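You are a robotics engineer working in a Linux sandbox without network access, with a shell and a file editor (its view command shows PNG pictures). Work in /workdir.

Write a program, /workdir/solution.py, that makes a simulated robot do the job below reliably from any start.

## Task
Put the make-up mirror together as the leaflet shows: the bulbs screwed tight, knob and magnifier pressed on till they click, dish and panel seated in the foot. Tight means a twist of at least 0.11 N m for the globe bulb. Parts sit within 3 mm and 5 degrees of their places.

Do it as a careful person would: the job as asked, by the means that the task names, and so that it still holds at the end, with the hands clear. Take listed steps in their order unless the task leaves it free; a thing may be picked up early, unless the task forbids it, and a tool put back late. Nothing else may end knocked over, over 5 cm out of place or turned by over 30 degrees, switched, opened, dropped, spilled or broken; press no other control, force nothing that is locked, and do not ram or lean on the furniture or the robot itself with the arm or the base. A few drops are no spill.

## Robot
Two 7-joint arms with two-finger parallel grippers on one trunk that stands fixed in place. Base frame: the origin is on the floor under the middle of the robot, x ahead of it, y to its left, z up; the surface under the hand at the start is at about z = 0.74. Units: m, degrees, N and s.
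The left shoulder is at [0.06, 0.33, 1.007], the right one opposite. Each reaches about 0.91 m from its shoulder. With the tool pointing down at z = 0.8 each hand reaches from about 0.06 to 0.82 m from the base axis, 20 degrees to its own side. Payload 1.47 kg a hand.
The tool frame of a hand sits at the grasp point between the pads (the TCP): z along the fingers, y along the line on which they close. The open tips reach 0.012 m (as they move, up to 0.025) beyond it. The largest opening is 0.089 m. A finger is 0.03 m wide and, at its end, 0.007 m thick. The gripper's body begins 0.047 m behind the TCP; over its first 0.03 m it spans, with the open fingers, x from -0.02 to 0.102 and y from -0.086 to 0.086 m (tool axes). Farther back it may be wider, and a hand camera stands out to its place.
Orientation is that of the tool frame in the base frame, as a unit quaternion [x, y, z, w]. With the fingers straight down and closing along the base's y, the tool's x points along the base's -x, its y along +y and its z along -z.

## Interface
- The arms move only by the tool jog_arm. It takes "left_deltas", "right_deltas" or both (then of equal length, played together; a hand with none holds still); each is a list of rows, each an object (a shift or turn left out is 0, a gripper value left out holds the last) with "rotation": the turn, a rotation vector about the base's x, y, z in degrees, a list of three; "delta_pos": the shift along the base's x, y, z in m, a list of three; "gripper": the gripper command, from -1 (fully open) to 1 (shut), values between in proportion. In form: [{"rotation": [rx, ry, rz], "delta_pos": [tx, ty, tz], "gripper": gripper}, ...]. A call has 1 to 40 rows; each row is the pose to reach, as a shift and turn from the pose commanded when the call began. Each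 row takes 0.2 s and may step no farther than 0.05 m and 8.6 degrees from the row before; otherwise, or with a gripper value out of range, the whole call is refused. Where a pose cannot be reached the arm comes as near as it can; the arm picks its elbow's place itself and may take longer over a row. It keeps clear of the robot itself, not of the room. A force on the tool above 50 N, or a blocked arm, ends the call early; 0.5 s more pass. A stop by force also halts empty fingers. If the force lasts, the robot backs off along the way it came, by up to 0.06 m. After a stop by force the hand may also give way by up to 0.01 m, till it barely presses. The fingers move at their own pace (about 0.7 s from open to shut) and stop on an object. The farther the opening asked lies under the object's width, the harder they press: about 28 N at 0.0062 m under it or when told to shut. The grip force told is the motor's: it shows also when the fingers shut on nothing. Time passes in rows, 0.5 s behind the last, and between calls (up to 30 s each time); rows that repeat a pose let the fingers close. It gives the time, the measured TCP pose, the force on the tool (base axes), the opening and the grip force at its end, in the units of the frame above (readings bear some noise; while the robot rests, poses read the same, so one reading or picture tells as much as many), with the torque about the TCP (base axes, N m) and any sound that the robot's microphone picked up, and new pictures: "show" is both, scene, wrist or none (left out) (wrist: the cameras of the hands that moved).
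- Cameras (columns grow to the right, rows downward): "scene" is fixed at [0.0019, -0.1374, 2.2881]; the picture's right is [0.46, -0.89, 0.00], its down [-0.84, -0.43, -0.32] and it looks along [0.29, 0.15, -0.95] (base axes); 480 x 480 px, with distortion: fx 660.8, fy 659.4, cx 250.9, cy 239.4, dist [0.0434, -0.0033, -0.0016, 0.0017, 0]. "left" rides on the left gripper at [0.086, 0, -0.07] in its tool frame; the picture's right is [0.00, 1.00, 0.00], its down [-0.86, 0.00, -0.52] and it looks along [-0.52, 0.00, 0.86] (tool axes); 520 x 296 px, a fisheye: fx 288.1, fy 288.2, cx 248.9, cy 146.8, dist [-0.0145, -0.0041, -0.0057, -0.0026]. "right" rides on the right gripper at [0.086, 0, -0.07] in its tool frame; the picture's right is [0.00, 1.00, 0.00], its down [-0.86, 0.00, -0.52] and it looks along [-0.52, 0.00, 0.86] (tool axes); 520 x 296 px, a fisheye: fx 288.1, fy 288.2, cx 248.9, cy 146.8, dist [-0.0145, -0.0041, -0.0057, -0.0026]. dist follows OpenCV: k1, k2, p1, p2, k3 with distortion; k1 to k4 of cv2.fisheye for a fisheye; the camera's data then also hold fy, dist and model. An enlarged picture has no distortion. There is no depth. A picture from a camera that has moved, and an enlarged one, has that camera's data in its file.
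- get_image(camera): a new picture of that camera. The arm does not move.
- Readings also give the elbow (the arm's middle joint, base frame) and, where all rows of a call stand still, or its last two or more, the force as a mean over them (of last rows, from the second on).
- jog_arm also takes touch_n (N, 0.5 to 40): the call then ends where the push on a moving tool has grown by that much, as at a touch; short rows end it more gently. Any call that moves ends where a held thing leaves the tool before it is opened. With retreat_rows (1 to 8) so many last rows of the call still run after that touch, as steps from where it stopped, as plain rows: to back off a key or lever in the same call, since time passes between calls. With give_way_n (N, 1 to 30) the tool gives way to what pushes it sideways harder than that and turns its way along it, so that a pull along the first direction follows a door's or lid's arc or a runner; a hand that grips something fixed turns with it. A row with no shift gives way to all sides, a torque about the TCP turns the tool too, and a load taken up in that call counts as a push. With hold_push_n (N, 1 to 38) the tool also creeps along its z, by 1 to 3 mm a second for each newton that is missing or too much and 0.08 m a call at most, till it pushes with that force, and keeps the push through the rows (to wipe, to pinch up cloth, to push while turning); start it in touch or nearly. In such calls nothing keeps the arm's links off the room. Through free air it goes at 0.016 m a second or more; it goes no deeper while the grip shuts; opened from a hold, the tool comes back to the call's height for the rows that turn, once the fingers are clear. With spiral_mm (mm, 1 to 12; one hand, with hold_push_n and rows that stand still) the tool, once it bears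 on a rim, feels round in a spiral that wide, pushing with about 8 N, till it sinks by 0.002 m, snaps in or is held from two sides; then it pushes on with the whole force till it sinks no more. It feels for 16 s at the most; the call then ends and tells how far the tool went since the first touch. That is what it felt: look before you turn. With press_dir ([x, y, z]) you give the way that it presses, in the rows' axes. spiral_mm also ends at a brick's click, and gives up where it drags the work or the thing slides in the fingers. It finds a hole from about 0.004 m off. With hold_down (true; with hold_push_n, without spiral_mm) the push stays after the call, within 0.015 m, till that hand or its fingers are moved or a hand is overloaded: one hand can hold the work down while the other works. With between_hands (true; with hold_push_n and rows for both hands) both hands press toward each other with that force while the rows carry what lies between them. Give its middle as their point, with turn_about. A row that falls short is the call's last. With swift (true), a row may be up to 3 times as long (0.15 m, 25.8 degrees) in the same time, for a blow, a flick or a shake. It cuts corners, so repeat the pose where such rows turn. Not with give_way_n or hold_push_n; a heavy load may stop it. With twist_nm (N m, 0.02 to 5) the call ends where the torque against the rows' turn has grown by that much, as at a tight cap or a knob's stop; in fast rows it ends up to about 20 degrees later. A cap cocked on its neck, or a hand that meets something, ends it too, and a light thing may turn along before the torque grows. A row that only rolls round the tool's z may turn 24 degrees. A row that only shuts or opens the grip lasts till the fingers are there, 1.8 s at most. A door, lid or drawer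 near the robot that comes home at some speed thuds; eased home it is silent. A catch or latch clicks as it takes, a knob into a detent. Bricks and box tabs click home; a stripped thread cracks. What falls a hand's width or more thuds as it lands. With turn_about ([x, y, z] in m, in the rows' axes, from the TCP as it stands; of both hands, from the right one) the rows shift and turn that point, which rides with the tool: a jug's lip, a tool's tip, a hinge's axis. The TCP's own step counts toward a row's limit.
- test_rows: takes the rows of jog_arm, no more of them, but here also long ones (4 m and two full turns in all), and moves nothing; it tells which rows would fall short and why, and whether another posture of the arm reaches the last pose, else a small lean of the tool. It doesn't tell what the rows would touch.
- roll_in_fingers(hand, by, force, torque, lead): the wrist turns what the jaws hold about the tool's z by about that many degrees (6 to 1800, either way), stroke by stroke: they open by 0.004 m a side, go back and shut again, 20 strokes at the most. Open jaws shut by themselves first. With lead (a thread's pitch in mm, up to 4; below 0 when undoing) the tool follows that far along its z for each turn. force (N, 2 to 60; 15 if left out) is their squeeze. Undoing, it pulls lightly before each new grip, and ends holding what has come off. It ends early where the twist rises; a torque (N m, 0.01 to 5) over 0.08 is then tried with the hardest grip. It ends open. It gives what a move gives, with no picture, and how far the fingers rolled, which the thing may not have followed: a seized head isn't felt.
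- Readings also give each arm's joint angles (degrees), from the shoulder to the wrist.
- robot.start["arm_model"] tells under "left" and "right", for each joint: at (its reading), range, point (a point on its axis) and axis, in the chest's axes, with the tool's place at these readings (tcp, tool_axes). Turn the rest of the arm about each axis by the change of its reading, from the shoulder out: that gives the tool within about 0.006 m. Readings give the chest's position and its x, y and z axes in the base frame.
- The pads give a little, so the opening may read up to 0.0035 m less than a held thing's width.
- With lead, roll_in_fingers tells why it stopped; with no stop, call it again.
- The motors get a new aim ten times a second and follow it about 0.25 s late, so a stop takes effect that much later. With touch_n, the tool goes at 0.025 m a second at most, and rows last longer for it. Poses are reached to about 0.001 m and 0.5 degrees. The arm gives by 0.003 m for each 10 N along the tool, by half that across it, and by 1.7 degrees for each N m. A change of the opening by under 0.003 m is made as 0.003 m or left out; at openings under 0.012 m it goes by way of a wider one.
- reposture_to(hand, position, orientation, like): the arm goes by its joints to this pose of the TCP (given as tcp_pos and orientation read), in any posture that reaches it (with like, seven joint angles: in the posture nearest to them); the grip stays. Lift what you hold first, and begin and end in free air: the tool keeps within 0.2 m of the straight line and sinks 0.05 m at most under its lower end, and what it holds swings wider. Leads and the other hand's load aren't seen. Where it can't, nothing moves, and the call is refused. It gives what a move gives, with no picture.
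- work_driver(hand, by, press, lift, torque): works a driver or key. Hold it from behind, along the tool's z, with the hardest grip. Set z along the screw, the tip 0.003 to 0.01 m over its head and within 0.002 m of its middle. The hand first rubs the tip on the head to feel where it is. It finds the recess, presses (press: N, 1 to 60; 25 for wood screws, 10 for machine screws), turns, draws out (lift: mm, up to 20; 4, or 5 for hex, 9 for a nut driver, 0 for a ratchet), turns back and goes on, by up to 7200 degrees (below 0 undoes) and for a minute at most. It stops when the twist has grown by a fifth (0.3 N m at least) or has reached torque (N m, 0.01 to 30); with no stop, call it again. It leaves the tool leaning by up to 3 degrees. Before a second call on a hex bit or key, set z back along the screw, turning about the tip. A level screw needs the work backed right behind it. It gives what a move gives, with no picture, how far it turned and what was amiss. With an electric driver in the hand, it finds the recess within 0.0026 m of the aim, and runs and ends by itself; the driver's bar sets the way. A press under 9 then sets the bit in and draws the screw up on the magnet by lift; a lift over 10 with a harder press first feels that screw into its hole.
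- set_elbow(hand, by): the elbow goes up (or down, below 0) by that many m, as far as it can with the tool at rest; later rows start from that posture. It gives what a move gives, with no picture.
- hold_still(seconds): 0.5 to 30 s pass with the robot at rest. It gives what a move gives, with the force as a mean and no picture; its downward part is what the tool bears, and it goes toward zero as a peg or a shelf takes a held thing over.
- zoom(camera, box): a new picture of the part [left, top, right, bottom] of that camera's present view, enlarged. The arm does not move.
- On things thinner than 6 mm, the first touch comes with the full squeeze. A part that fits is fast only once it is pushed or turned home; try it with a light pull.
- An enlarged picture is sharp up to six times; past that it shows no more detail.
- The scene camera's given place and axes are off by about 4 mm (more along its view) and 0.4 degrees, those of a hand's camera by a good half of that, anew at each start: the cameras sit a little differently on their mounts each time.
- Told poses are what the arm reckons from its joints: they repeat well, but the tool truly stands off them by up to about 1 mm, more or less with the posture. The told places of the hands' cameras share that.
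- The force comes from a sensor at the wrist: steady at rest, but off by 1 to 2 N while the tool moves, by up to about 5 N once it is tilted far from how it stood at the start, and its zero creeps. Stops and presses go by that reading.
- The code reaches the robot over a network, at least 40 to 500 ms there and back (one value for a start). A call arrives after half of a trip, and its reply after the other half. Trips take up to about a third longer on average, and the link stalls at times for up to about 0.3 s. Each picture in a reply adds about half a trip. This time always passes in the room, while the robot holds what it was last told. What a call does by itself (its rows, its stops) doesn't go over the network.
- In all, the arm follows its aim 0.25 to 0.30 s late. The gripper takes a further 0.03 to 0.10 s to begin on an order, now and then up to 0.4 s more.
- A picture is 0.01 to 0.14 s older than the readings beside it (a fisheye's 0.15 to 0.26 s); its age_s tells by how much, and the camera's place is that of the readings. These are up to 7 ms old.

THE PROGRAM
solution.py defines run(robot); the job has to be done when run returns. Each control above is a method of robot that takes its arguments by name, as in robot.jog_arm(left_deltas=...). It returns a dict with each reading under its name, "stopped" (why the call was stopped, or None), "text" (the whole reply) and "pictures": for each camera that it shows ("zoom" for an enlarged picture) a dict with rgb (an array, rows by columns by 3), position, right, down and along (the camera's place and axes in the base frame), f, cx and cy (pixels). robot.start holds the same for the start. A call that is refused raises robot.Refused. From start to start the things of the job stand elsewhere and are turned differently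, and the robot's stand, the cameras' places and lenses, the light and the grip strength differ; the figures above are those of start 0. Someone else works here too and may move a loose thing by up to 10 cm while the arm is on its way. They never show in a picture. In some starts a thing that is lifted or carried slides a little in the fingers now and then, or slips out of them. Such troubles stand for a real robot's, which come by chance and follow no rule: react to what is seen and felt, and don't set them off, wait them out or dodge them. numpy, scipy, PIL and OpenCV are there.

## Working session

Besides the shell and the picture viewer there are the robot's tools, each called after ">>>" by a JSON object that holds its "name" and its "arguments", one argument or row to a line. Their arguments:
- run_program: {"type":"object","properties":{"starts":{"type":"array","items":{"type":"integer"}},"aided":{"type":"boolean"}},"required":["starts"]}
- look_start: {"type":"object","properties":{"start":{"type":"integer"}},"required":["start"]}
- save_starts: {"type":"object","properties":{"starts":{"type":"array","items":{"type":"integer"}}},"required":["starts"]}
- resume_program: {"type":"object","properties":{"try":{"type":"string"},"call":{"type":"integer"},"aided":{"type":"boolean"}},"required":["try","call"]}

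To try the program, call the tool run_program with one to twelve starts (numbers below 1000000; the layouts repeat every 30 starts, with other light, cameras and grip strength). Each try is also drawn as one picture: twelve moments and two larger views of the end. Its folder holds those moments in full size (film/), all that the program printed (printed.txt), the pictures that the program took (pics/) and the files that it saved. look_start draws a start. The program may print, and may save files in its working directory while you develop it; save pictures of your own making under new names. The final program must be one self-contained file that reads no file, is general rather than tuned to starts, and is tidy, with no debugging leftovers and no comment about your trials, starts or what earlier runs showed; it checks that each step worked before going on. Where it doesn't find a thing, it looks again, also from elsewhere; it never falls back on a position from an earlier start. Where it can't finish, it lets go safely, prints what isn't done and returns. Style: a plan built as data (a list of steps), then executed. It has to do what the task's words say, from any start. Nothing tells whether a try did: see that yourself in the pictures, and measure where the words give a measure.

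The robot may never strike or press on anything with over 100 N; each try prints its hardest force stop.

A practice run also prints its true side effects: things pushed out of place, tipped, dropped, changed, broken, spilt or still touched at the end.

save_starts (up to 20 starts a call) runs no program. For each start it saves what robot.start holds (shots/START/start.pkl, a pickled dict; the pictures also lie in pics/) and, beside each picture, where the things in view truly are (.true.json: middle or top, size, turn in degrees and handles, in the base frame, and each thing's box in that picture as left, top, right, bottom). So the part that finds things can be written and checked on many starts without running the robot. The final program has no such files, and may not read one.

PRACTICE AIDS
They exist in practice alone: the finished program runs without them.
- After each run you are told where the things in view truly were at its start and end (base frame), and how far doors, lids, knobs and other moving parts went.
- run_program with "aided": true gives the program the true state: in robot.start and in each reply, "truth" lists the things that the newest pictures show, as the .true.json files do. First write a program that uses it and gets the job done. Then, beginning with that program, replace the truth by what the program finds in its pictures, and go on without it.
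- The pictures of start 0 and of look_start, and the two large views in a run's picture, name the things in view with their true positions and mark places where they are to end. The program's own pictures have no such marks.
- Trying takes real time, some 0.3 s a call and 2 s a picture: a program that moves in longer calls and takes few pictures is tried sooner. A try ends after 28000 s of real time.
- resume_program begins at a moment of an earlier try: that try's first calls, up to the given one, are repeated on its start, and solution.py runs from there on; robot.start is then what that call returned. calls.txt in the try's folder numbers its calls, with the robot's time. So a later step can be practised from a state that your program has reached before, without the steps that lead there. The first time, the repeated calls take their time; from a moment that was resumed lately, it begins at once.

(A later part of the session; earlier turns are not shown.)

```bash
cd /workdir/dev; cat src/30_view.py src/40_kinds.py
```

```text
# ------------------------------------------------------------------------------- pictures

def project(picture, local):
    """Pixels of points given in the camera's frame."""
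    x, y, z = np.moveaxis(np.asarray(local), -1, 0)
    if picture.get("model") == "fisheye":
        r = np.maximum(np.hypot(x, y), 1e-9)
        t = np.minimum(np.arctan2(r, z), 1.3)
        scale = t * np.polyval([*picture["dist"][3::-1], 1], t * t) / r
    else:
        scale = 1 / np.maximum(z, 1e-6)
    return np.stack([picture["cx"] + picture["f"] * x * scale,
                     picture["cy"] + picture.get("fy", picture["f"]) * y * scale], axis=-1) - 0.5


def sample(image, pixels):
    """The image's values at pixels, given as an array of rows by columns by 2."""
    return cv2.remap(image, pixels.astype(np.float32), None, cv2.INTER_LINEAR,
                     borderMode=cv2.BORDER_REPLICATE)


def tints(rgb):
    """Lightness, blueness and greenness, on scales along which the light only shifts them."""
    r, g, b = np.moveaxis(np.log(rgb + 4), -1, 0)
    return np.stack([(r + g + b) / 3, b - r, g - (r + b) / 2], axis=-1)


def ramp(value, none, full):
    return np.clip((value - none) / (full - none), 0, 1)


COLOURS = {     # how well tints, taken against those of the table's wood, go with each colour
    "wood": lambda l, b, g: ramp(np.abs(b), 0.14, 0.08) * ramp(np.abs(g), 0.08, 0.04),
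    "white": lambda l, b, g: (ramp(b + 0.2 * ramp(l, 0.45, 0.65), 0.05, 0.14) * ramp(b, 0.5, 0.38)
                              * ramp(l, -0.5, -0.15) * ramp(g, -0.14, -0.08)),
    "blue": lambda l, b, g: ramp(b, 0.4, 0.55) * ramp(l, -1.1, -0.8),
    "pink": lambda l, b, g: ramp(g, -0.17, -0.3),
    "copper": lambda l, b, g: ramp(g, -0.03, -0.065) * ramp(g, -0.3, -0.2) * ramp(b, 0.1, 0.0),
    "dark": lambda l, b, g: ramp(l, -0.3, -0.7)}


class View:
    """A picture of a hand camera, with where it was taken from."""

    def __init__(self, picture, arm):
        self.picture, self.tool, self.opening = picture, arm.pose, arm.opening
        self.told = Pose(picture["position"], axes(picture["along"], np.array(picture["right"])))
        self.camera = self.told @ arm.lens
        self.rgb = picture["rgb"].astype(np.float32)
        self.screens = [solid.moved(arm.pose, 0.001) for solid in finger_solids(arm.opening)]
        self.wood = self.find_wood() if arm.wood is None else arm.wood
        light, blue, green = self.wood
        usual = np.exp(light + np.array([-blue / 2, green, blue / 2]) - green / 3)
        mix = np.array([[1 / 3, 1 / 3, 1 / 3], [-0.7, 0, 0.7], [-0.5, 1, -0.5]], np.float32)
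        self.tones = (self.rgb / usual.astype(np.float32)) @ mix.T
        self.softened = {}

    def find_wood(self):
        """The tints of the table: the warmest colour that covers much of the picture."""
        seen = tints(cv2.GaussianBlur(self.rgb, (0, 0), 2)).reshape(-1, 3)
        seen = seen[seen[:, 0] > np.percentile(seen[:, 0], 40)]
        return np.median(seen[np.abs(seen[:, 1] - np.percentile(seen[:, 1], 20)) < 0.05], axis=0)

    def pixels(self, points):
        return project(self.picture, self.camera.inv()(points))

    def density(self, points):
        """Pixels to a metre at these points."""
        return self.picture["f"] / np.linalg.norm(points - self.camera.p, axis=-1)

    def shows(self, points, screens=()):
        pixels, size = self.pixels(points), self.rgb.shape[1::-1]
        shown = ((pixels > 2) & (pixels < np.subtract(size, 3))).all(axis=1)
        rays = unit(points - self.camera.p)
        for solid in [*self.screens, *screens]:
            toward = solid.pose.p - self.camera.p
            behind = shown & ((rays @ toward) ** 2 > toward @ toward - solid.half @ solid.half)
            if behind.any():
                shown[behind] = ~solid.hides(points[behind], self.camera.p)
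        return shown

    def soft(self, blur, layer="tones"):
        level = max(0, int(round(2 * np.log2(blur / 0.8))))
        if (layer, level) not in self.softened:
            self.softened[layer, level] = cv2.GaussianBlur(getattr(self, layer), (0, 0),
                                                           0.8 * 2 ** (level / 2))
        return self.softened[layer, level]

    def colours(self, points, size):
        """Tints against the wood at a grid of points, each taken over a spot of that size."""
        soft = self.soft(size * self.density(points.mean(axis=(0, 1))), "rgb")
        return np.moveaxis(tints(sample(soft, self.pixels(points))) - self.wood, -1, 0)

    def edges_near(self, points, ways, reach):
        """For points on an expected edge: its normal in the picture, how far along the normal
        the likeliest true edge lies (pixels), how clear it is (0 to 1) and the width searched."""
        pixels = self.pixels(points)
        along = unit(self.pixels(points + 1e-4 * ways) - pixels + 1e-12)
        normals = along[:, ::-1] * [1, -1]
        density = float(np.median(self.density(points)))
        width = max(1.3, reach * density)
        blur = max(0.8, width / 5, 0.00025 * density)
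        count = int(np.ceil(3 * width / blur)) + 3
        steps = 0.7 * blur * np.arange(-count, count + 1)
        across = pixels[:, None] + steps[:, None] * normals[:, None]
        profile = np.mean([sample(self.soft(blur), across + blur * side * along[:, None])
                           for side in (-3, -1.5, 0, 1.5, 3)], axis=0)
        slope = np.linalg.norm(profile[:, 2:] - profile[:, :-2], axis=2)
        before, peak, after = slope[:, :-2], slope[:, 1:-1], slope[:, 2:]
        offsets = steps[2:-2] + 0.35 * blur * (before - after) / np.minimum(
            before - 2 * peak + after, -1e-6)
        clear = peak ** 2 / (peak ** 2 + 0.035 ** 2) * ((peak > before) & (peak >= after))
        likely = np.sqrt(peak) * clear * np.exp(-0.5 * (offsets / width) ** 2)
        best = np.arange(len(points)), likely.argmax(axis=1)
        return normals, np.clip(offsets[best], steps[0], steps[-1]), clear[best], width


class Sighting:
    """Where a thing was found, how much of its outline was in view and how much of it matched."""

    def __init__(self, pose, seen=0.0, matched=()):
        self.pose, self.seen = pose, seen
        self.match = sum(matched) / max(1, len(matched))
        self.evidence = sum(matched) - 0.35 * len(matched)


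def fit(outline, guess, views, slack, reach=0.002, screens=()):
    """Moves the guess till the outline lies on the edges in the views.

    outline(view, pose) gives points, their directions and the solids that may hide them, all in
    the thing's frame; slack is how far off the guess may be in its own axes (m and degrees).
    """
    slack = np.concatenate([slack[:3], np.radians(slack[3:])]) + 1e-7
    six, found = np.zeros(6), Sighting(guess)
    for width in np.geomspace(reach, 0.0004, 6):
        pose, rows, seen, matched = guess.nudged(six), [], [], []
        nearby = [guess.nudged(six + 1e-5 * e) for e in np.eye(6)]
        for view in views:
            points, ways, body = outline(view, pose)
            own = ~np.any([solid.hides(points, pose.inv()(view.camera.p)) for solid in body]
                          or [np.zeros(len(points))], axis=0)
            shown = own & view.shows(pose(points), screens)
            if shown.sum() < 6:
                continue
            points, ways = points[shown], ways[shown] @ pose.R.T
            normals, offsets, clear, searched = view.edges_near(pose(points), ways, width)
            pixels = view.pixels(pose(points))
            slopes = np.stack([((view.pixels(other(points)) - pixels) * normals).sum(axis=1)
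                               for other in nearby], axis=1) * 1e5
            rows.append(np.column_stack([slopes / searched, offsets / searched, clear]))
            seen.append(shown.sum() / own.sum())
            matched += list(clear * (np.abs(offsets) < 1.3 * searched))
        if not rows:
            return Sighting(guess)
        rows, step = np.vstack(rows), np.zeros(6)
        slopes, offsets, clear = rows[:, :6], rows[:, 6], rows[:, 7]
        for spread in (1.0, 0.7, 0.5, 0.5):
            weights = 4 * clear / (1 + ((offsets - slopes @ step) / spread) ** 2)
            step = np.linalg.solve((slopes.T * weights) @ slopes + np.diag(slack ** -2),
                                   (slopes.T * weights) @ offsets - six / slack ** 2)
        six = six + step
        found = Sighting(guess.nudged(six), max(seen), matched)
    return found


@dataclass(eq=False)
class Kind:
    """A kind of thing. Its frame lies in the face that is looked at, with z out of it."""
    name: str
    body: list              # the solids that it fills
    marks: list             # the solids whose edges show in a picture
    colours: list           # rows of a colour, a weight (below 0: ruled out) and points in the face
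    height: float = 0.0     # of its frame above what it lies on
    period: float = 360     # the turn after which it looks the same; 0 if it is round
    cell: float = 0.0015    # the grid on which it is searched
    least: tuple = (0.55, 0.85)     # how well outline and colours have to match

    def outline(self, view, pose):
        eye = pose.inv()(view.camera.p)
        return *map(np.vstack, zip(*[mark.outline(eye) for mark in self.marks])), self.body

    def balls(self):
        """Points and balls that stand for its body when it is carried."""
        return np.vstack([balls_at(solid.pose.p, solid.half[0]) if solid.rounded == 3
                          else balls_at(solid.outline(1e3 * Z)[0][::2]) for solid in self.body])

    def colour_match(self, view, pose, screens=()):
        """From 0 to 1: how well the colours in the view go with the thing at that pose."""
        total, weights = 0.0, 1e-6
        for colour, weight, points in self.colours:
            points = pose(points)[view.shows(pose(points), screens)]
            if len(points):
                share = COLOURS[colour](*view.colours(points[None], self.cell / 2)).mean()
                total += abs(weight) * (share if weight > 0 else 1 - share)
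                weights += abs(weight)
        return total / weights

    def scan(self, view, plane, span, turns=180, count=3, screens=()):
        """The likeliest poses in a plane, up to span (m, in x and y) from its middle and up to
        turns degrees from its x axis."""
        points, ways = map(np.vstack, zip(*[mark.outline(1e3 * Z) for mark in self.marks]))
        keep = (np.abs(points[:, 2]) < 0.004) & (np.abs(ways[:, 2]) < 0.5)
        points, ways = points[keep], ways[keep]
        size = np.linalg.norm(np.vstack([points, *[c[2] for c in self.colours]]), axis=1).max()
        rim = int(size / self.cell) + 2
        xs, ys = (np.arange(-n, n + 1) * self.cell
                  for n in (np.multiply(span, np.ones(2)) / self.cell).astype(int) + rim)
        grid = plane(lattice(xs, ys, [0])).reshape(len(xs), len(ys), 3)
        shown = view.shows(grid.reshape(-1, 3), screens).reshape(len(xs), len(ys))
        if not shown.any():
            return []
        shown = cv2.erode(shown.astype(np.float32), np.ones((3, 3)))
        top = sample(view.soft(0.5 * self.cell * view.density(plane.p)), view.pixels(grid))
        slope = np.gradient(top, axis=0) + 1j * np.gradient(top, axis=1)
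        grain = (slope ** 2).sum(axis=2) / ((np.abs(slope) ** 2).sum(axis=2) + 0.03 ** 2)
        tint = view.colours(grid, self.cell / 2)
        layers = [(-grain.real, points, (ways[:, 0] + 1j * ways[:, 1]) ** 2),
                  (-grain.imag, points, (ways[:, 0] + 1j * ways[:, 1]) ** 2 / 1j)]
        layers += [(weight * (COLOURS[colour](*tint) - (weight < 0)), spots, None)
                   for colour, weight, spots in self.colours]
        layers = [(cv2.GaussianBlur((image * shown).astype(np.float32), (0, 0), 0.8), *rest)
                  for image, *rest in layers]
        step = np.degrees(2.2 * self.cell / size)
        half = min(turns, self.period / 2)
        yaws = np.linspace(-half, half, 2 * int(np.ceil(half / step)) + 1)
        scores = np.zeros((len(yaws), len(xs), len(ys)), np.float32)
        for score, yaw in zip(scores, yaws):
            for image, spots, phases in layers:
                kernel = np.zeros((2 * rim + 1,) * 2, np.float32)
                cells = np.round((spots @ turn(Z, yaw).T)[:, :2] / self.cell).astype(int) + rim
                values = 1 if phases is None else 1.5 * (phases * np.exp(2j * np.radians(yaw))).real
                np.add.at(kernel, tuple(cells.T), values / len(spots))
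                score += cv2.filter2D(image, -1, kernel, borderType=cv2.BORDER_CONSTANT)
        scores = scores[:, rim:-rim, rim:-rim]
        best = scores.max(axis=0)
        peaks = np.argwhere((best == maximum_filter(best, 7)) & (best > 0.4))
        peaks = sorted(peaks, key=lambda peak: -best[tuple(peak)])[:count]
        return [plane @ flat([xs[i + rim], ys[j + rim], 0], yaws[scores[:, i, j].argmax()])
                for i, j in peaks]

# ------------------------------------------------------------------------------ the parts

TABLE = 0.74


def both(half):
    return -half, half


def spots(xs, ys):
    return lattice(xs, ys, [0])


def ring(radius):
    return circle(radius)[0][::2]


SLOT, RECESS, SHAFT = np.array([[0, 0.014, 0], [-0.036, -0.03, 0], [0.036, -0.03, 0]])
FOOT = Kind(
    "foot",
    [block(both(0.1), both(0.057), (-0.034, 0)), drum(0.003, (0, 0.01), SHAFT[:2])],
    [block(both(0.1), both(0.057)), block(both(0.036), (0.0075, 0.0205)),
     block((-0.063, -0.009), (-0.048, -0.012))],
    [("white", 0.7, np.vstack([spots(both(0.088), [-0.045, 0, 0.045]),
                               spots([-0.04, 0, 0.04], [0.032, 0.047]), spots([0.01], [-0.04])])),
     ("white", -0.3, spots(np.linspace(-0.028, 0.028, 5), [0.014]))],
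    height=0.034, cell=0.004, least=(0.75, 0.8))

SOCKETS = spots(both(0.086), [-0.08, 0, 0.08])
PEG = np.array([0.026, -0.07, 0])
TAB_END = np.array([0, -0.148, -0.009])
PANEL = Kind(
    "panel",
    [block(both(0.11), both(0.12), (-0.018, 0)), block(both(0.035), (-0.148, -0.12), (-0.015, -0.003))],
    [block(both(0.11), both(0.12)), block(both(0.062), both(0.106)),
     block(both(0.035), (-0.148, -0.11), (-0.003, -0.003)),
     *[drum(0.0132, at=socket[:2]) for socket in SOCKETS]],
    [("white", 0.7, spots([-0.1, -0.072, 0.072, 0.1], [-0.11, -0.05, -0.03, 0.03, 0.05, 0.11])),
     ("white", -0.3, SOCKETS), ("copper", 0.1, spots([-0.025, 0, 0.025], [-0.14]))],
    height=0.048, cell=0.005, least=(0.72, 0.75))
FOAM = Kind("foam", [block(both(0.07), both(0.09), (-0.048, -0.018))], [], [])

HOLES = spots([-0.062, 0, 0.062], [0.015, 0.072])
TRAY = Kind(
    "tray",
    [block(both(0.082), (-0.0035, 0.0905), (-0.017, 0)),
     block(both(0.115), both(0.1075), (-0.017, -0.013)),
     *[block(both(0.115), (s * 0.1035, s * 0.1075), (-0.017, 0.001)) for s in (-1, 1)],
     *[block((s * 0.111, s * 0.115), both(0.1075), (-0.017, 0.001)) for s in (-1, 1)]],
    [block(both(0.111), both(0.1035), (0.001, 0.001)), block(both(0.082), (-0.0035, 0.0905)),
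     *[drum(0.0065, at=hole[:2]) for hole in HOLES]],
    [("blue", 0.7, np.vstack([spots(both(0.103), np.linspace(-0.09, 0.09, 6)),
                              spots(np.linspace(-0.07, 0.07, 5), [-0.095, -0.025])])),
     ("blue", -0.3, spots([-0.07, -0.03, 0.03, 0.07], [0.01, 0.045, 0.08]))],
    height=0.017, cell=0.004, least=(0.5, 0.8))

KNOB = Kind("knob", [drum(0.0124, (-0.017, -0.001)), drum(0.0115, (-0.001, 0))],
            [drum(0.0115), drum(0.0122, (-0.017, -0.001), rims=[-1])],
            [("copper", 0.6, np.vstack([ring(0.004), ring(0.009)])), ("pink", -0.2, ring(0.016)),
             ("white", -0.2, ring(0.004))], height=0.017, period=0)
DISH = Kind("dish", [block(both(0.0255), both(0.0165), (-0.0235, -0.0005))],
            [block(both(0.0258), both(0.0168), (-0.0235, -0.0005)), block(both(0.0232), both(0.0143))],
            [("pink", 1.0, spots(np.linspace(-0.022, 0.022, 5), [-0.013, 0, 0.013]))],
            height=0.024, period=180)
MAGNIFIER = Kind("magnifier", [drum(0.0258, (-0.014, -0.001))],
                 [drum(0.023), drum(0.0258, (-0.014, -0.001))],
                 [("dark", 0.6, ring(0.0247)), ("wood", -0.2, ring(0.012)),
                  ("blue", -0.2, ring(0.012))], height=0.014, period=0, least=(0.6, 0.68))
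GLOBE = Kind("bulb", [ball(0.0165)], [ball(0.0165)],
             [("white", 0.7, np.vstack([ring(0.004), ring(0.011)])), ("white", -0.3, ring(0.024))],
             height=0.0165, period=0, least=(0.5, 0.91))
BULB = Kind(    # its z runs from the middle of the globe to the thread
    "bulb",
    [ball(0.0165), drum(0.0135, (0.008, 0.012)), drum(0.0118, (0.012, 0.016)),
     drum(0.0105, (0.016, 0.0222)), drum(0.0053, (0.0222, 0.031))],
    [ball(0.0165), drum(0.0103, (0.0175, 0.0222), rims=[1]), drum(0.005, (0.0235, 0.029), rims=[])],
    [("white", 0.7, np.vstack([ring(0.007) + z * Z for z in (0.017, 0.02)])),
     ("wood", -0.15, ring(0.003) + 0.027 * Z), ("blue", -0.15, ring(0.003) + 0.027 * Z)],
    height=0.0165, period=0)
LEAFLET = Kind(
    "leaflet", [block(both(0.215), (0, 0.2), (0, 0.27))], [block(both(0.21), (0, 0))],
    [("white", 0.5, spots(np.linspace(-0.2, 0.2, 21), [0.007, 0.014])),
     ("wood", 0.3, spots(np.linspace(-0.2, 0.2, 21), [-0.012, -0.024])),
     ("wood", 0.2, spots([-0.245, -0.225, 0.225, 0.245], [-0.005, 0.008]))], cell=0.004, least=(0.6, 0.85))
```

```bash
cd /workdir/dev; cat src/50_room.py src/60_looking.py src/70_handling.py
```

```text
# ------------------------------------------------------------------------------- the room

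ON_SHAFT = Pose(SHAFT + 0.019 * Z)                      # seats in the foot's frame
IN_RECESS = Pose(RECESS + 0.018 * Z)
IN_SLOT = Pose([0, 0.005, 0.122], axes(-Y, X))
ON_PEG = Pose(PEG + 0.014 * Z)                          # in the panel's frame
THREAD_DOWN = axes(-Z, X)
STANDING = 0.0225                                       # of a globe's middle above the holder


class Thing:
    """A thing in the room. Where a hand or another thing carries it, it goes along with that."""

    def __init__(self, kind):
        self.kind, self.name = kind, kind.name
        self.carrier = self.local = None
        self.lost = True
        self.home = False       # whether it is fast in its place on the mirror
        self.turned = 0.0       # how far a bulb has been screwed in
        self.lay = None         # its pose when it was picked up

    @property
    def pose(self):
        return self.local if self.carrier is None else self.carrier.pose @ self.local

    def put(self, pose, carrier=None):
        self.local = pose if carrier is None else carrier.pose.inv() @ pose
        self.carrier, self.lost = carrier, False

    def lose(self):
        self.put(self.pose)
        self.lost = True

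    def solids(self, grown=0.0):
        return [] if self.lost else [solid.moved(self.pose, grown) for solid in self.kind.body]

    def corners(self, margin=0.012):
        """The corners of a box round it, for framing a picture."""
        points = self.pose(self.kind.balls()[:, :3])
        margin += 0.015 * (self.kind is BULB)
        return lattice(*zip(points.min(axis=0) - margin, points.max(axis=0) + margin))


class Room:
    """What is known of the table and the things on it, and how to find them in pictures."""

    def __init__(self):
        self.things = [*map(Thing, [TRAY, PANEL, FOOT, LEAFLET, *[BULB] * 6, KNOB, DISH, MAGNIFIER])]
        self.tray, self.panel, self.foot, self.leaflet, *self.bulbs = self.things[:-3]
        self.knob, self.dish, self.magnifier = self.things[-3:]
        self.foam = Thing(FOAM)
        self.wall = -0.5        # the y of the wall on the right

    def missing(self):
        return [thing for thing in self.things if thing.lost]

    def bodies(self, skip=(), grown=0.0):
        return [solid for thing in (*self.things, self.foam) if thing not in skip
                for solid in thing.solids(grown)]

    def solids(self, skip=()):
        """All that an arm has to keep clear of, with allowance for what is not found yet."""
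        back = 0.75 if self.tray.lost else self.tray.pose.p[0] + 0.36
        top = TABLE + 0.058 * any(thing.local is None for thing in self.things)
        fixed = [block((0.2, 1.5), (-1, 1.2), (0, top)), block((back, 2), (-1, 1.2), (0, 2)),
                 block((-0.5, 1.5), (-1.5, self.wall), (0, 2))]
        if self.leaflet.lost:
            fixed.append(block((back - 0.16, 2), (-0.25, 0.45), (0, 1.01)))
        return fixed + self.bodies(skip)

    def clearances(self, thing, poses, skip=()):
        """How near the thing would come to any other at each of these poses."""
        skip = [thing, *skip, *[other for other in self.things if other.carrier is thing]]
        solids, own = self.bodies(skip), thing.kind.balls()
        points = np.vstack([carried(other.pose, other.kind.balls()) for other in self.things
                            if other not in skip and not other.lost])
        return np.array([min(gap(carried(pose, own), solids),
                             gap(carried(pose.inv(), points), thing.kind.body)) for pose in poses])

    def floor_at(self, point):
        """The height of what a small thing would lie on there."""
        column = lattice([point[0]], [point[1]], np.arange(TABLE + 0.0475, TABLE, -0.001))
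        solids = [solid for thing in (self.tray, self.foam, self.foot) for solid in thing.solids()]
        return max([z + 0.0005 for solid in solids for z in column[solid.distance(column) < 0, 2]],
                   default=TABLE)

    def holes(self):
        """Where the middles of the globes are when bulbs stand in the holder."""
        return self.tray.pose(HOLES + STANDING * Z)

    def stands(self, bulb):
        return np.linalg.norm(self.holes() - bulb.pose.p, axis=1).min() < 0.007

    def set_down(self, kind, pose, view):
        """Slides a guess along the line of sight till it rests on what is under it."""
        ray = pose.p - view.camera.p

        def at(height):
            return pose.shifted(ray * (height - pose.p[2]) / ray[2])

        if kind is GLOBE:
            standing = at(self.holes()[0, 2])
            if np.linalg.norm(self.holes() - standing.p, axis=1).min() < 0.007:
                return standing
        small = kind.cell < 0.002
        return at((self.floor_at(at(TABLE + 0.004 + kind.height).p) if small else TABLE) + kind.height)

    def identify(self, thing, view, around, span, screens):
        """The pose of a thing that lies within span of a place in the view, or None."""
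        kind = GLOBE if thing.kind is BULB else thing.kind
        facing, turns = (-90, 40) if kind is LEAFLET else (0, 30 if kind is TRAY else 180)
        slack = [0.005, 0.005, 0, 0, 0, 5 if kind.period else 0]
        good = []
        for guess in kind.scan(view, flat(around, facing), span, turns, 4, screens):
            found = fit(kind.outline, self.set_down(kind, guess, view), [view], slack, 0.003, screens)
            if (found.seen > 0.55 and found.match > kind.least[0]
                    and kind.colour_match(view, found.pose, screens) > kind.least[1]):
                good.append(found)
        if not good:
            return None
        pose = max(good, key=lambda found: found.evidence).pose
        return Pose(pose.p, THREAD_DOWN) if kind is GLOBE else pose

    def orient(self, bulb, views, screens):
        """Finds which way the thread of a lying bulb points."""
        slack = [0.003, 0.003, 0.008 if len(views) > 1 else 0, 0, 0, 0]
        middle = fit(GLOBE.outline, Pose(bulb.pose.p), views, slack, 0.003, screens).pose.p
        guesses = [Pose(middle, axes(heading(azimuth, rise), heading(azimuth + 90)))
                   for rise, azimuth in product((0, -19, -50, -85), range(0, 360, 12))
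                   if middle[2] + 0.0325 * heading(0, rise)[2] > self.floor_at(middle) - 0.003]
        guesses.sort(key=lambda pose: -sum(BULB.colour_match(view, pose) for view in views))
        slack = [0.002, 0.002, 0.002, 12, 12, 0]
        found = max((fit(BULB.outline, guess, views, slack, 0.002, screens) for guess in guesses[:8]),
                    key=lambda found: found.evidence, default=Sighting(bulb.pose))
        bulb.put(Pose(middle, found.pose.R))
        return found.match

    def find_wall(self, view):
        """The table ends at the wall on the right: sees how far its wood goes."""
        xs, ys = self.tray.pose.p[0] + np.linspace(-0.1, 0.1, 21), np.arange(-0.44, -0.7, -0.005)
        grid = lattice(xs, ys, [TABLE])
        wood = COLOURS["wood"](*view.colours(grid.reshape(len(xs), len(ys), 3), 0.003))
        wood = (wood * view.shows(grid).reshape(wood.shape)).mean(axis=0) > 0.4
        self.wall = min(self.wall, ys[np.argmin(wood)] + 0.012)

# -------------------------------------------------------------------------------- looking

VIEWPOINTS = [      # the hand, where its camera goes and what it looks at
    ("left", (0.33, 0.36), (0.44, 0.36)), ("right", (0.33, -0.2), (0.45, -0.2)),
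    ("left", (0.38, 0.24), (0.64, 0.14)), ("right", (0.48, -0.2), (0.58, -0.22)),
    ("right", (0.36, 0.04), (0.48, 0.08)), ("right", (0.25, -0.26), (0.3, -0.3)),
    ("left", (0.45, 0.4), (0.58, 0.36)), ("right", (0.5, -0.05), (0.7, 0.0)),
    ("right", (0.45, -0.3), (0.62, -0.38)), ("right", (0.27, 0.0), (0.3, 0.08))]
EYE_LEVEL = 1.16


class Job:
    """The two arms, the room and how far the work has come."""

    def __init__(self, robot):
        self.room = Room()
        self.left, self.right = (Arm(robot, side, self.room) for side in ("left", "right"))
        self.left.other, self.right.other = self.right, self.left
        self.work_place = None      # where the foot is to stand
        self.steadied = False       # whether the left hand holds the mirror by its top
        self.in_socket = {}         # the bulb that each socket has taken
        reach = self.right.chain.link_balls(self.right.q)
        self.room.wall = min(self.room.wall, (reach[:, 1] - reach[:, 3]).min() - 0.012)

    def screens(self, arm, thing):
        """What may stand between this arm's camera and the thing."""
        carried_along = [other for other in self.room.things if other.carrier is thing]
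        low = [self.room.foam, self.room.tray]
        return (self.room.bodies([thing, *low, *carried_along], 0.002) + arm.other.solids()
                + [solid for other in carried_along for solid in other.solids(0.001)])

    def look(self, arm, thing, earlier=()):
        """Finds a lying thing again in an enlarged picture of where it should be."""
        view, screens = arm.view(thing.corners()), self.screens(arm, thing)
        pose = self.room.identify(thing, view, thing.pose.p, 0.012, screens)
        if pose is None:
            thing.lose()
            raise Trouble(f"the {thing.name} is not where it was")
        if thing.kind.period:
            turns = np.arange(0, 360, thing.kind.period)
            pose = min((pose @ flat((0, 0, 0), by) for by in turns),
                       key=lambda option: angle_between(option.x, thing.pose.x))
        thing.put(pose)
        if thing.kind is BULB and not self.room.stands(thing):
            self.room.orient(thing, [*earlier, view], screens)
        return view

    def measure(self, arm, thing, views, slack, least=0.6):
        """Corrects the pose of a thing that is held or mounted, from pictures."""
        found = fit(thing.kind.outline, thing.pose, views, slack, max(slack[:3]),
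                    self.screens(arm, thing))
        if found.match < least:
            raise Trouble(f"the {thing.name} is not seen clearly")
        thing.put(found.pose, thing.carrier)

    def check_hand(self, arm):
        """Makes sure that the hand still holds its thing, and sees how that sits in it."""
        thing = arm.held
        if not arm.holds():
            raise Trouble(f"the {thing.name} has left the fingers")
        view = arm.view(thing.corners())
        self.measure(arm, thing, [view], [0.004, 0.004, 0.004, 5, 5, 2 * bool(thing.kind.period)], 0.45)


def search(job):
    """Looks from one place after another till nothing is missing."""
    room = job.room
    near = [("left" if thing is room.panel else "right", thing.pose.p[:2] - [0.1, 0], thing.pose.p[:2])
            for thing in room.missing() if thing.local]
    for side, place, target in near + VIEWPOINTS:
        arm = getattr(job, side)
        if not room.missing() or side == "left" and (job.steadied or arm.held):
            continue
        if abs(place[1] - arm.other.pose.p[1]) < 0.36 and not (job.steadied or arm.other.held):
            arm.other.park()
        try:
            arm.aim_camera(np.array([*target, TABLE]),
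                           [(30 * np.hypot(x, y), np.array([place[0] + x, place[1] + y, EYE_LEVEL]))
                            for x, y in ((0, 0), (-0.08, 0), (0, -0.1), (0, 0.1), (-0.1, -0.15))])
        except NoRoom:
            continue
        if arm.wood is None:
            arm.calibrate()
            arm.wood = arm.view().wood
        take_stock(job, arm, arm.view(), target)
    if room.missing():
        raise Trouble("not found: " + ", ".join(thing.name for thing in room.missing()))


def take_stock(job, arm, view, target):
    """Finds as many of the missing things as show in a picture."""
    room, absent = job.room, set()
    for thing in room.missing():
        small = thing.kind.cell < 0.002
        if thing.kind in absent or small and (room.tray.lost or arm is job.left):
            continue
        around = [*target, TABLE + thing.kind.height + 0.012 * (thing.kind is BULB)]
        span = (0.42, 0.3) if thing is room.leaflet else (0.25, 0.32)
        pose = room.identify(thing, view, around, span, job.screens(arm, thing))
        if pose is None:
            absent.add(thing.kind)
            continue
        thing.put(pose)
        if small and not (thing.kind is BULB and room.stands(thing)):
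            try:
                job.look(arm, thing)
            except Trouble:
                absent.add(thing.kind)
    if room.foam.lost and not room.panel.lost:
        room.foam.put(room.panel.pose)
    if arm is job.right and not room.tray.lost:
        room.find_wall(view)

# ------------------------------------------------------------------------------- handling

WIDTHS = {KNOB: 0.025, DISH: 0.034, MAGNIFIER: 0.052, BULB: 0.033}


def corrected(job, arm, target, pose, earlier=()):
    """Looks at the target once more and returns the pose, planned for it, as it has to be now."""
    planned = target.pose
    job.look(arm, target, earlier)
    now, is_round = target.pose, not target.kind.period
    if distance(planned.p, now.p) > 0.005 or np.linalg.norm(planned.turn_to(now)) > (15 if is_round else 4):
        raise Trouble(f"the {target.name} lies otherwise than it did")
    return pose.shifted(now.p - planned.p) if is_round else now @ planned.inv() @ pose


def reach(arm, goal, thing):
    """Feels its way to the goal, on which nothing is to be met."""
    arm.aim = arm.pose
    if arm.touch(goal.p - arm.pose.p, 5) and distance(goal.p, arm.pose.p) > 0.002:
        raise Trouble(f"the fingers met something on their way to the {thing.name}")


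def close_on(arm, thing, near, grip, width):
    """Goes on from the near pose to the grip and takes hold of the thing there."""
    arm.settle_at(grip.shifted(near))
    reach(arm, grip, thing)
    try:
        arm.grip(width)
    except Trouble:
        thing.lose()
        raise
    thing.lay = thing.pose
    arm.take_over(thing)


def take(job, thing, grips, earlier=()):
    """Picks a small part up with the right hand, in the best of the ways that grips offers."""
    arm = job.right
    widths = [WIDTHS[thing.kind]] + [0.052] * (thing.kind is DISH)
    for width, spare in product(widths, (0.014, 0.007)):
        try:
            _, near, grip = arm.go(grips(job, thing, width), width + spare, [thing])
        except NoRoom:
            continue
        reach(arm, near, thing)
        close_on(arm, thing, near.p - grip.p, corrected(job, arm, thing, grip, earlier), width)
        arm.shift(0.02 * Z, step=0.01)
        return arm.withdraw()
    raise NoRoom(f"there is no room to grip the {thing.name}")


def fetch(job, thing, grips, earlier=()):
    """Picks a small part up; lays its neighbours aside first if they leave no room."""
    room = job.room
    neighbours = sorted((other for other in room.things if other.kind in WIDTHS and not other.carrier
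                         and other is not thing and distance(other.pose.p, thing.pose.p) < 0.09
                         and not room.stands(other)),
                        key=lambda other: distance(other.pose.p, thing.pose.p))
    for neighbour in neighbours:
        try:
            return take(job, thing, grips, earlier)
        except NoRoom:
            with suppress(NoRoom):
                take(job, neighbour, steep_grips if neighbour.kind is BULB else flat_grips)
        if job.right.held:
            lay_down(job)
    take(job, thing, grips, earlier)


def lay_down(job):
    """Lays what the right hand holds on a free part of the table, tilted as it lay; a bulb with
    room for the hand behind its globe."""
    arm, room, thing = job.right, job.room, job.right.held
    job.check_hand(arm)
    places = [Pose([*room.tray.pose.p[:2] + (x, y), TABLE + thing.kind.height + 0.001],
                   turn(Z, by) @ thing.lay.R)
              for x, y, by in product(np.arange(-0.06, 0.22, 0.03), np.arange(-0.26, 0.02, 0.03),
                                      range(0, 360, 45))]
    options = []
    for place, free in zip(places, room.clearances(thing, places)):
        grip = place @ thing.local.inv()
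        later = [leaning_grip(place, max(20, angle_between(place.z, -Z) - 36), 1, 0.006)]
        if free > 0.012 and place.p[1] > room.wall + 0.1:
            options.append((100 * max(0.0, 0.045 - free),
                            [grip.shifted(0.04 * Z), *later * (thing.kind is BULB), grip]))
    grip = arm.go(options)[-1]
    arm.settle_at(grip.shifted(0.006 * Z))
    arm.touch(-0.009 * Z, 2.5, step=0.001)
    arm.release()
    arm.withdraw()


def way_in(grip, back=None):
    """The poses by which a grip is reached: to look from, to feel on from, and the grip."""
    back = -grip.z if back is None else back
    return [grip.shifted(0.065 * back), grip.shifted(0.03 * back), grip]


def flat_grips(job, thing, width):
    """Grips from above, the deeper and the more central the better."""
    if thing.kind is DISH:
        azimuths = azimuth_of(thing.pose.x) + np.array([0, 180]) + 90 * (width > 0.04)
    else:
        azimuths = range(0, 360, 15)
    deepest = {KNOB: 0.0125, DISH: 0.014, MAGNIFIER: 0.0105}[thing.kind]
    for azimuth, less, aside, across in product(azimuths, (0, 0.003, 0.0055),
                                                (0, 0.005, -0.005, 0.01, -0.01), (0, 0.002, -0.002)):
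        offset = Pose([aside, across, deepest - less - fingertip(width)])
        yield (400 * less + 4e4 * aside ** 2 + 800 * abs(across),
               way_in(Pose(thing.pose.p, axes(-Z, heading(azimuth))) @ offset))


def upright_grips(job, bulb, width):
    """Grips of a standing bulb along its axis, or leaning a little where it is cramped."""
    for azimuth, lean in product(range(0, 360, 15), (0, 7, -7, 14, -14)):
        R = turn(heading(azimuth + 90), lean) @ axes(-Z, heading(azimuth))
        yield 0.3 * abs(lean), way_in(Pose(bulb.pose.p, R) @ Pose(-GLOBE_IN_HAND))


def leaning_grip(bulb, lean, side, low, swing=0, roll=0):
    """A grip of a lying bulb from behind its globe, near the lower corner of the pads."""
    azimuth = azimuth_of(bulb.z)
    R = (turn(Z, swing) @ turn(heading(azimuth), roll)
         @ axes(heading(azimuth, lean - 90), side * heading(azimuth, lean)))
    return Pose(bulb.p, R) @ Pose([side * low, 0, -0.014 - low / 2])


def into_holder(room, in_hand):
    """The ways to stand a bulb that sits so in the hand into a free hole of the holder."""
    taken = [bulb.pose.p for bulb in room.bulbs if not bulb.carrier]
    for hole, azimuth in product(room.holes(), range(0, 360, 30)):
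        if all(distance(hole, middle) > 0.02 for middle in taken):
            grip = Pose(hole + 0.003 * Z, axes(-Z, heading(azimuth))) @ in_hand.inv()
            near_mirror = max(0.0, 0.1 - gap(balls_at(hole), room.panel.solids(), 0.1))
            yield 40 * near_mirror, [grip.shifted(0.04 * Z), grip.shifted(-0.02 * grip.z), grip]


def leaning_grips(job, bulb, width):
    """Grips of a lying bulb from which it can be stood into the holder."""
    tilt = angle_between(bulb.pose.z, -Z)
    for off_axis, side in ((0, 1), (20, 1), (30, 1), (38, 1), (45, 1), (20, -1), (40, -1),
                           (50, -1), (58, -1), (66, -1)):
        lean = tilt - off_axis
        if not -10 < lean < (62 if side > 0 else 43):
            continue
        for low in (0.003, 0.006, 0.009):
            in_hand = leaning_grip(bulb.pose, lean, side, low).inv() @ bulb.pose
            hand = hand_balls(width + 0.007)
            if not any(gap(carried(poses[-1], hand), job.room.solids([bulb])) > 0.0015
                       for _, poses in into_holder(job.room, in_hand)):
                continue
            for swing, roll in product((0, 13, -13), (0, 15, -15)):
                grip = leaning_grip(bulb.pose, lean, side, low, swing, roll)
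                cost = 0.04 * off_axis + (side < 0) + 0.05 * (abs(swing) + abs(roll)) + 150 * low
                yield cost, way_in(grip, unit(Z - grip.z))


def steep_grips(job, bulb, width):
    """Steep grips of a lying bulb, only good for laying it down elsewhere."""
    for lean, side, low, swing, roll in product((0, 15, -15, -30), (1, -1), (0.003, 0.009),
                                                (0, 13, -13), (0, 15, -15)):
        grip = leaning_grip(bulb.pose, lean, side, low, swing, roll)
        yield 0.03 * (abs(lean) + abs(swing) + abs(roll)) + 100 * low, way_in(grip)


def stand_up(job, bulb):
    """Moves a lying bulb into the holder, where it can be gripped along its axis."""
    arm = job.right
    if arm.held is not bulb:
        across = azimuth_of(bulb.pose.z) + 90
        arm.aim_camera(bulb.pose.p, [(abs(off) / 40 + (rise - 55) / 15,
                                      bulb.pose.p + 0.24 * heading(across + side + off, rise))
                                     for side, off, rise in product((0, 180), (0, 35, -35), (55, 75))],
                       range(0, 360, 45))
        earlier = [job.look(arm, bulb)]
        try:
            take(job, bulb, leaning_grips, earlier)
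        except NoRoom:
            fetch(job, bulb, steep_grips, earlier)
            return lay_down(job)
    job.check_hand(arm)
    hover, behind, grip = arm.go(into_holder(job.room, bulb.local))
    seat = grip @ bulb.local
    job.check_hand(arm)
    if insert(arm, seat, -Z, 0.007, 2.5, 0) > 0.003:
        raise Trouble("the bulb does not go into the holder")
    arm.release(by=0.007)
    arm.line(behind, step=0.01)
    arm.withdraw()
    bulb.put(Pose(seat.p - 0.003 * Z, THREAD_DOWN))


def insert(arm, seat, way, lead, force, beyond=0.004):
    """Feeds what the hand holds into a seat whose mouth lies lead before it, and feels round
    for the mouth if it stops there. Returns by how much it stays short of the seat."""
    def short():
        return (seat.p - arm.held.pose.p) @ way

    arm.settle_at((seat @ arm.held.local.inv()).shifted(-(lead + 0.004) * way))
    arm.touch((lead + 0.004 + beyond) * way, force, step=0.001 + lead / 30)
    if short() > lead - 0.003:
        arm.push(9, rows=3, spiral_mm=4, press_dir=way.tolist())
    return short()
```

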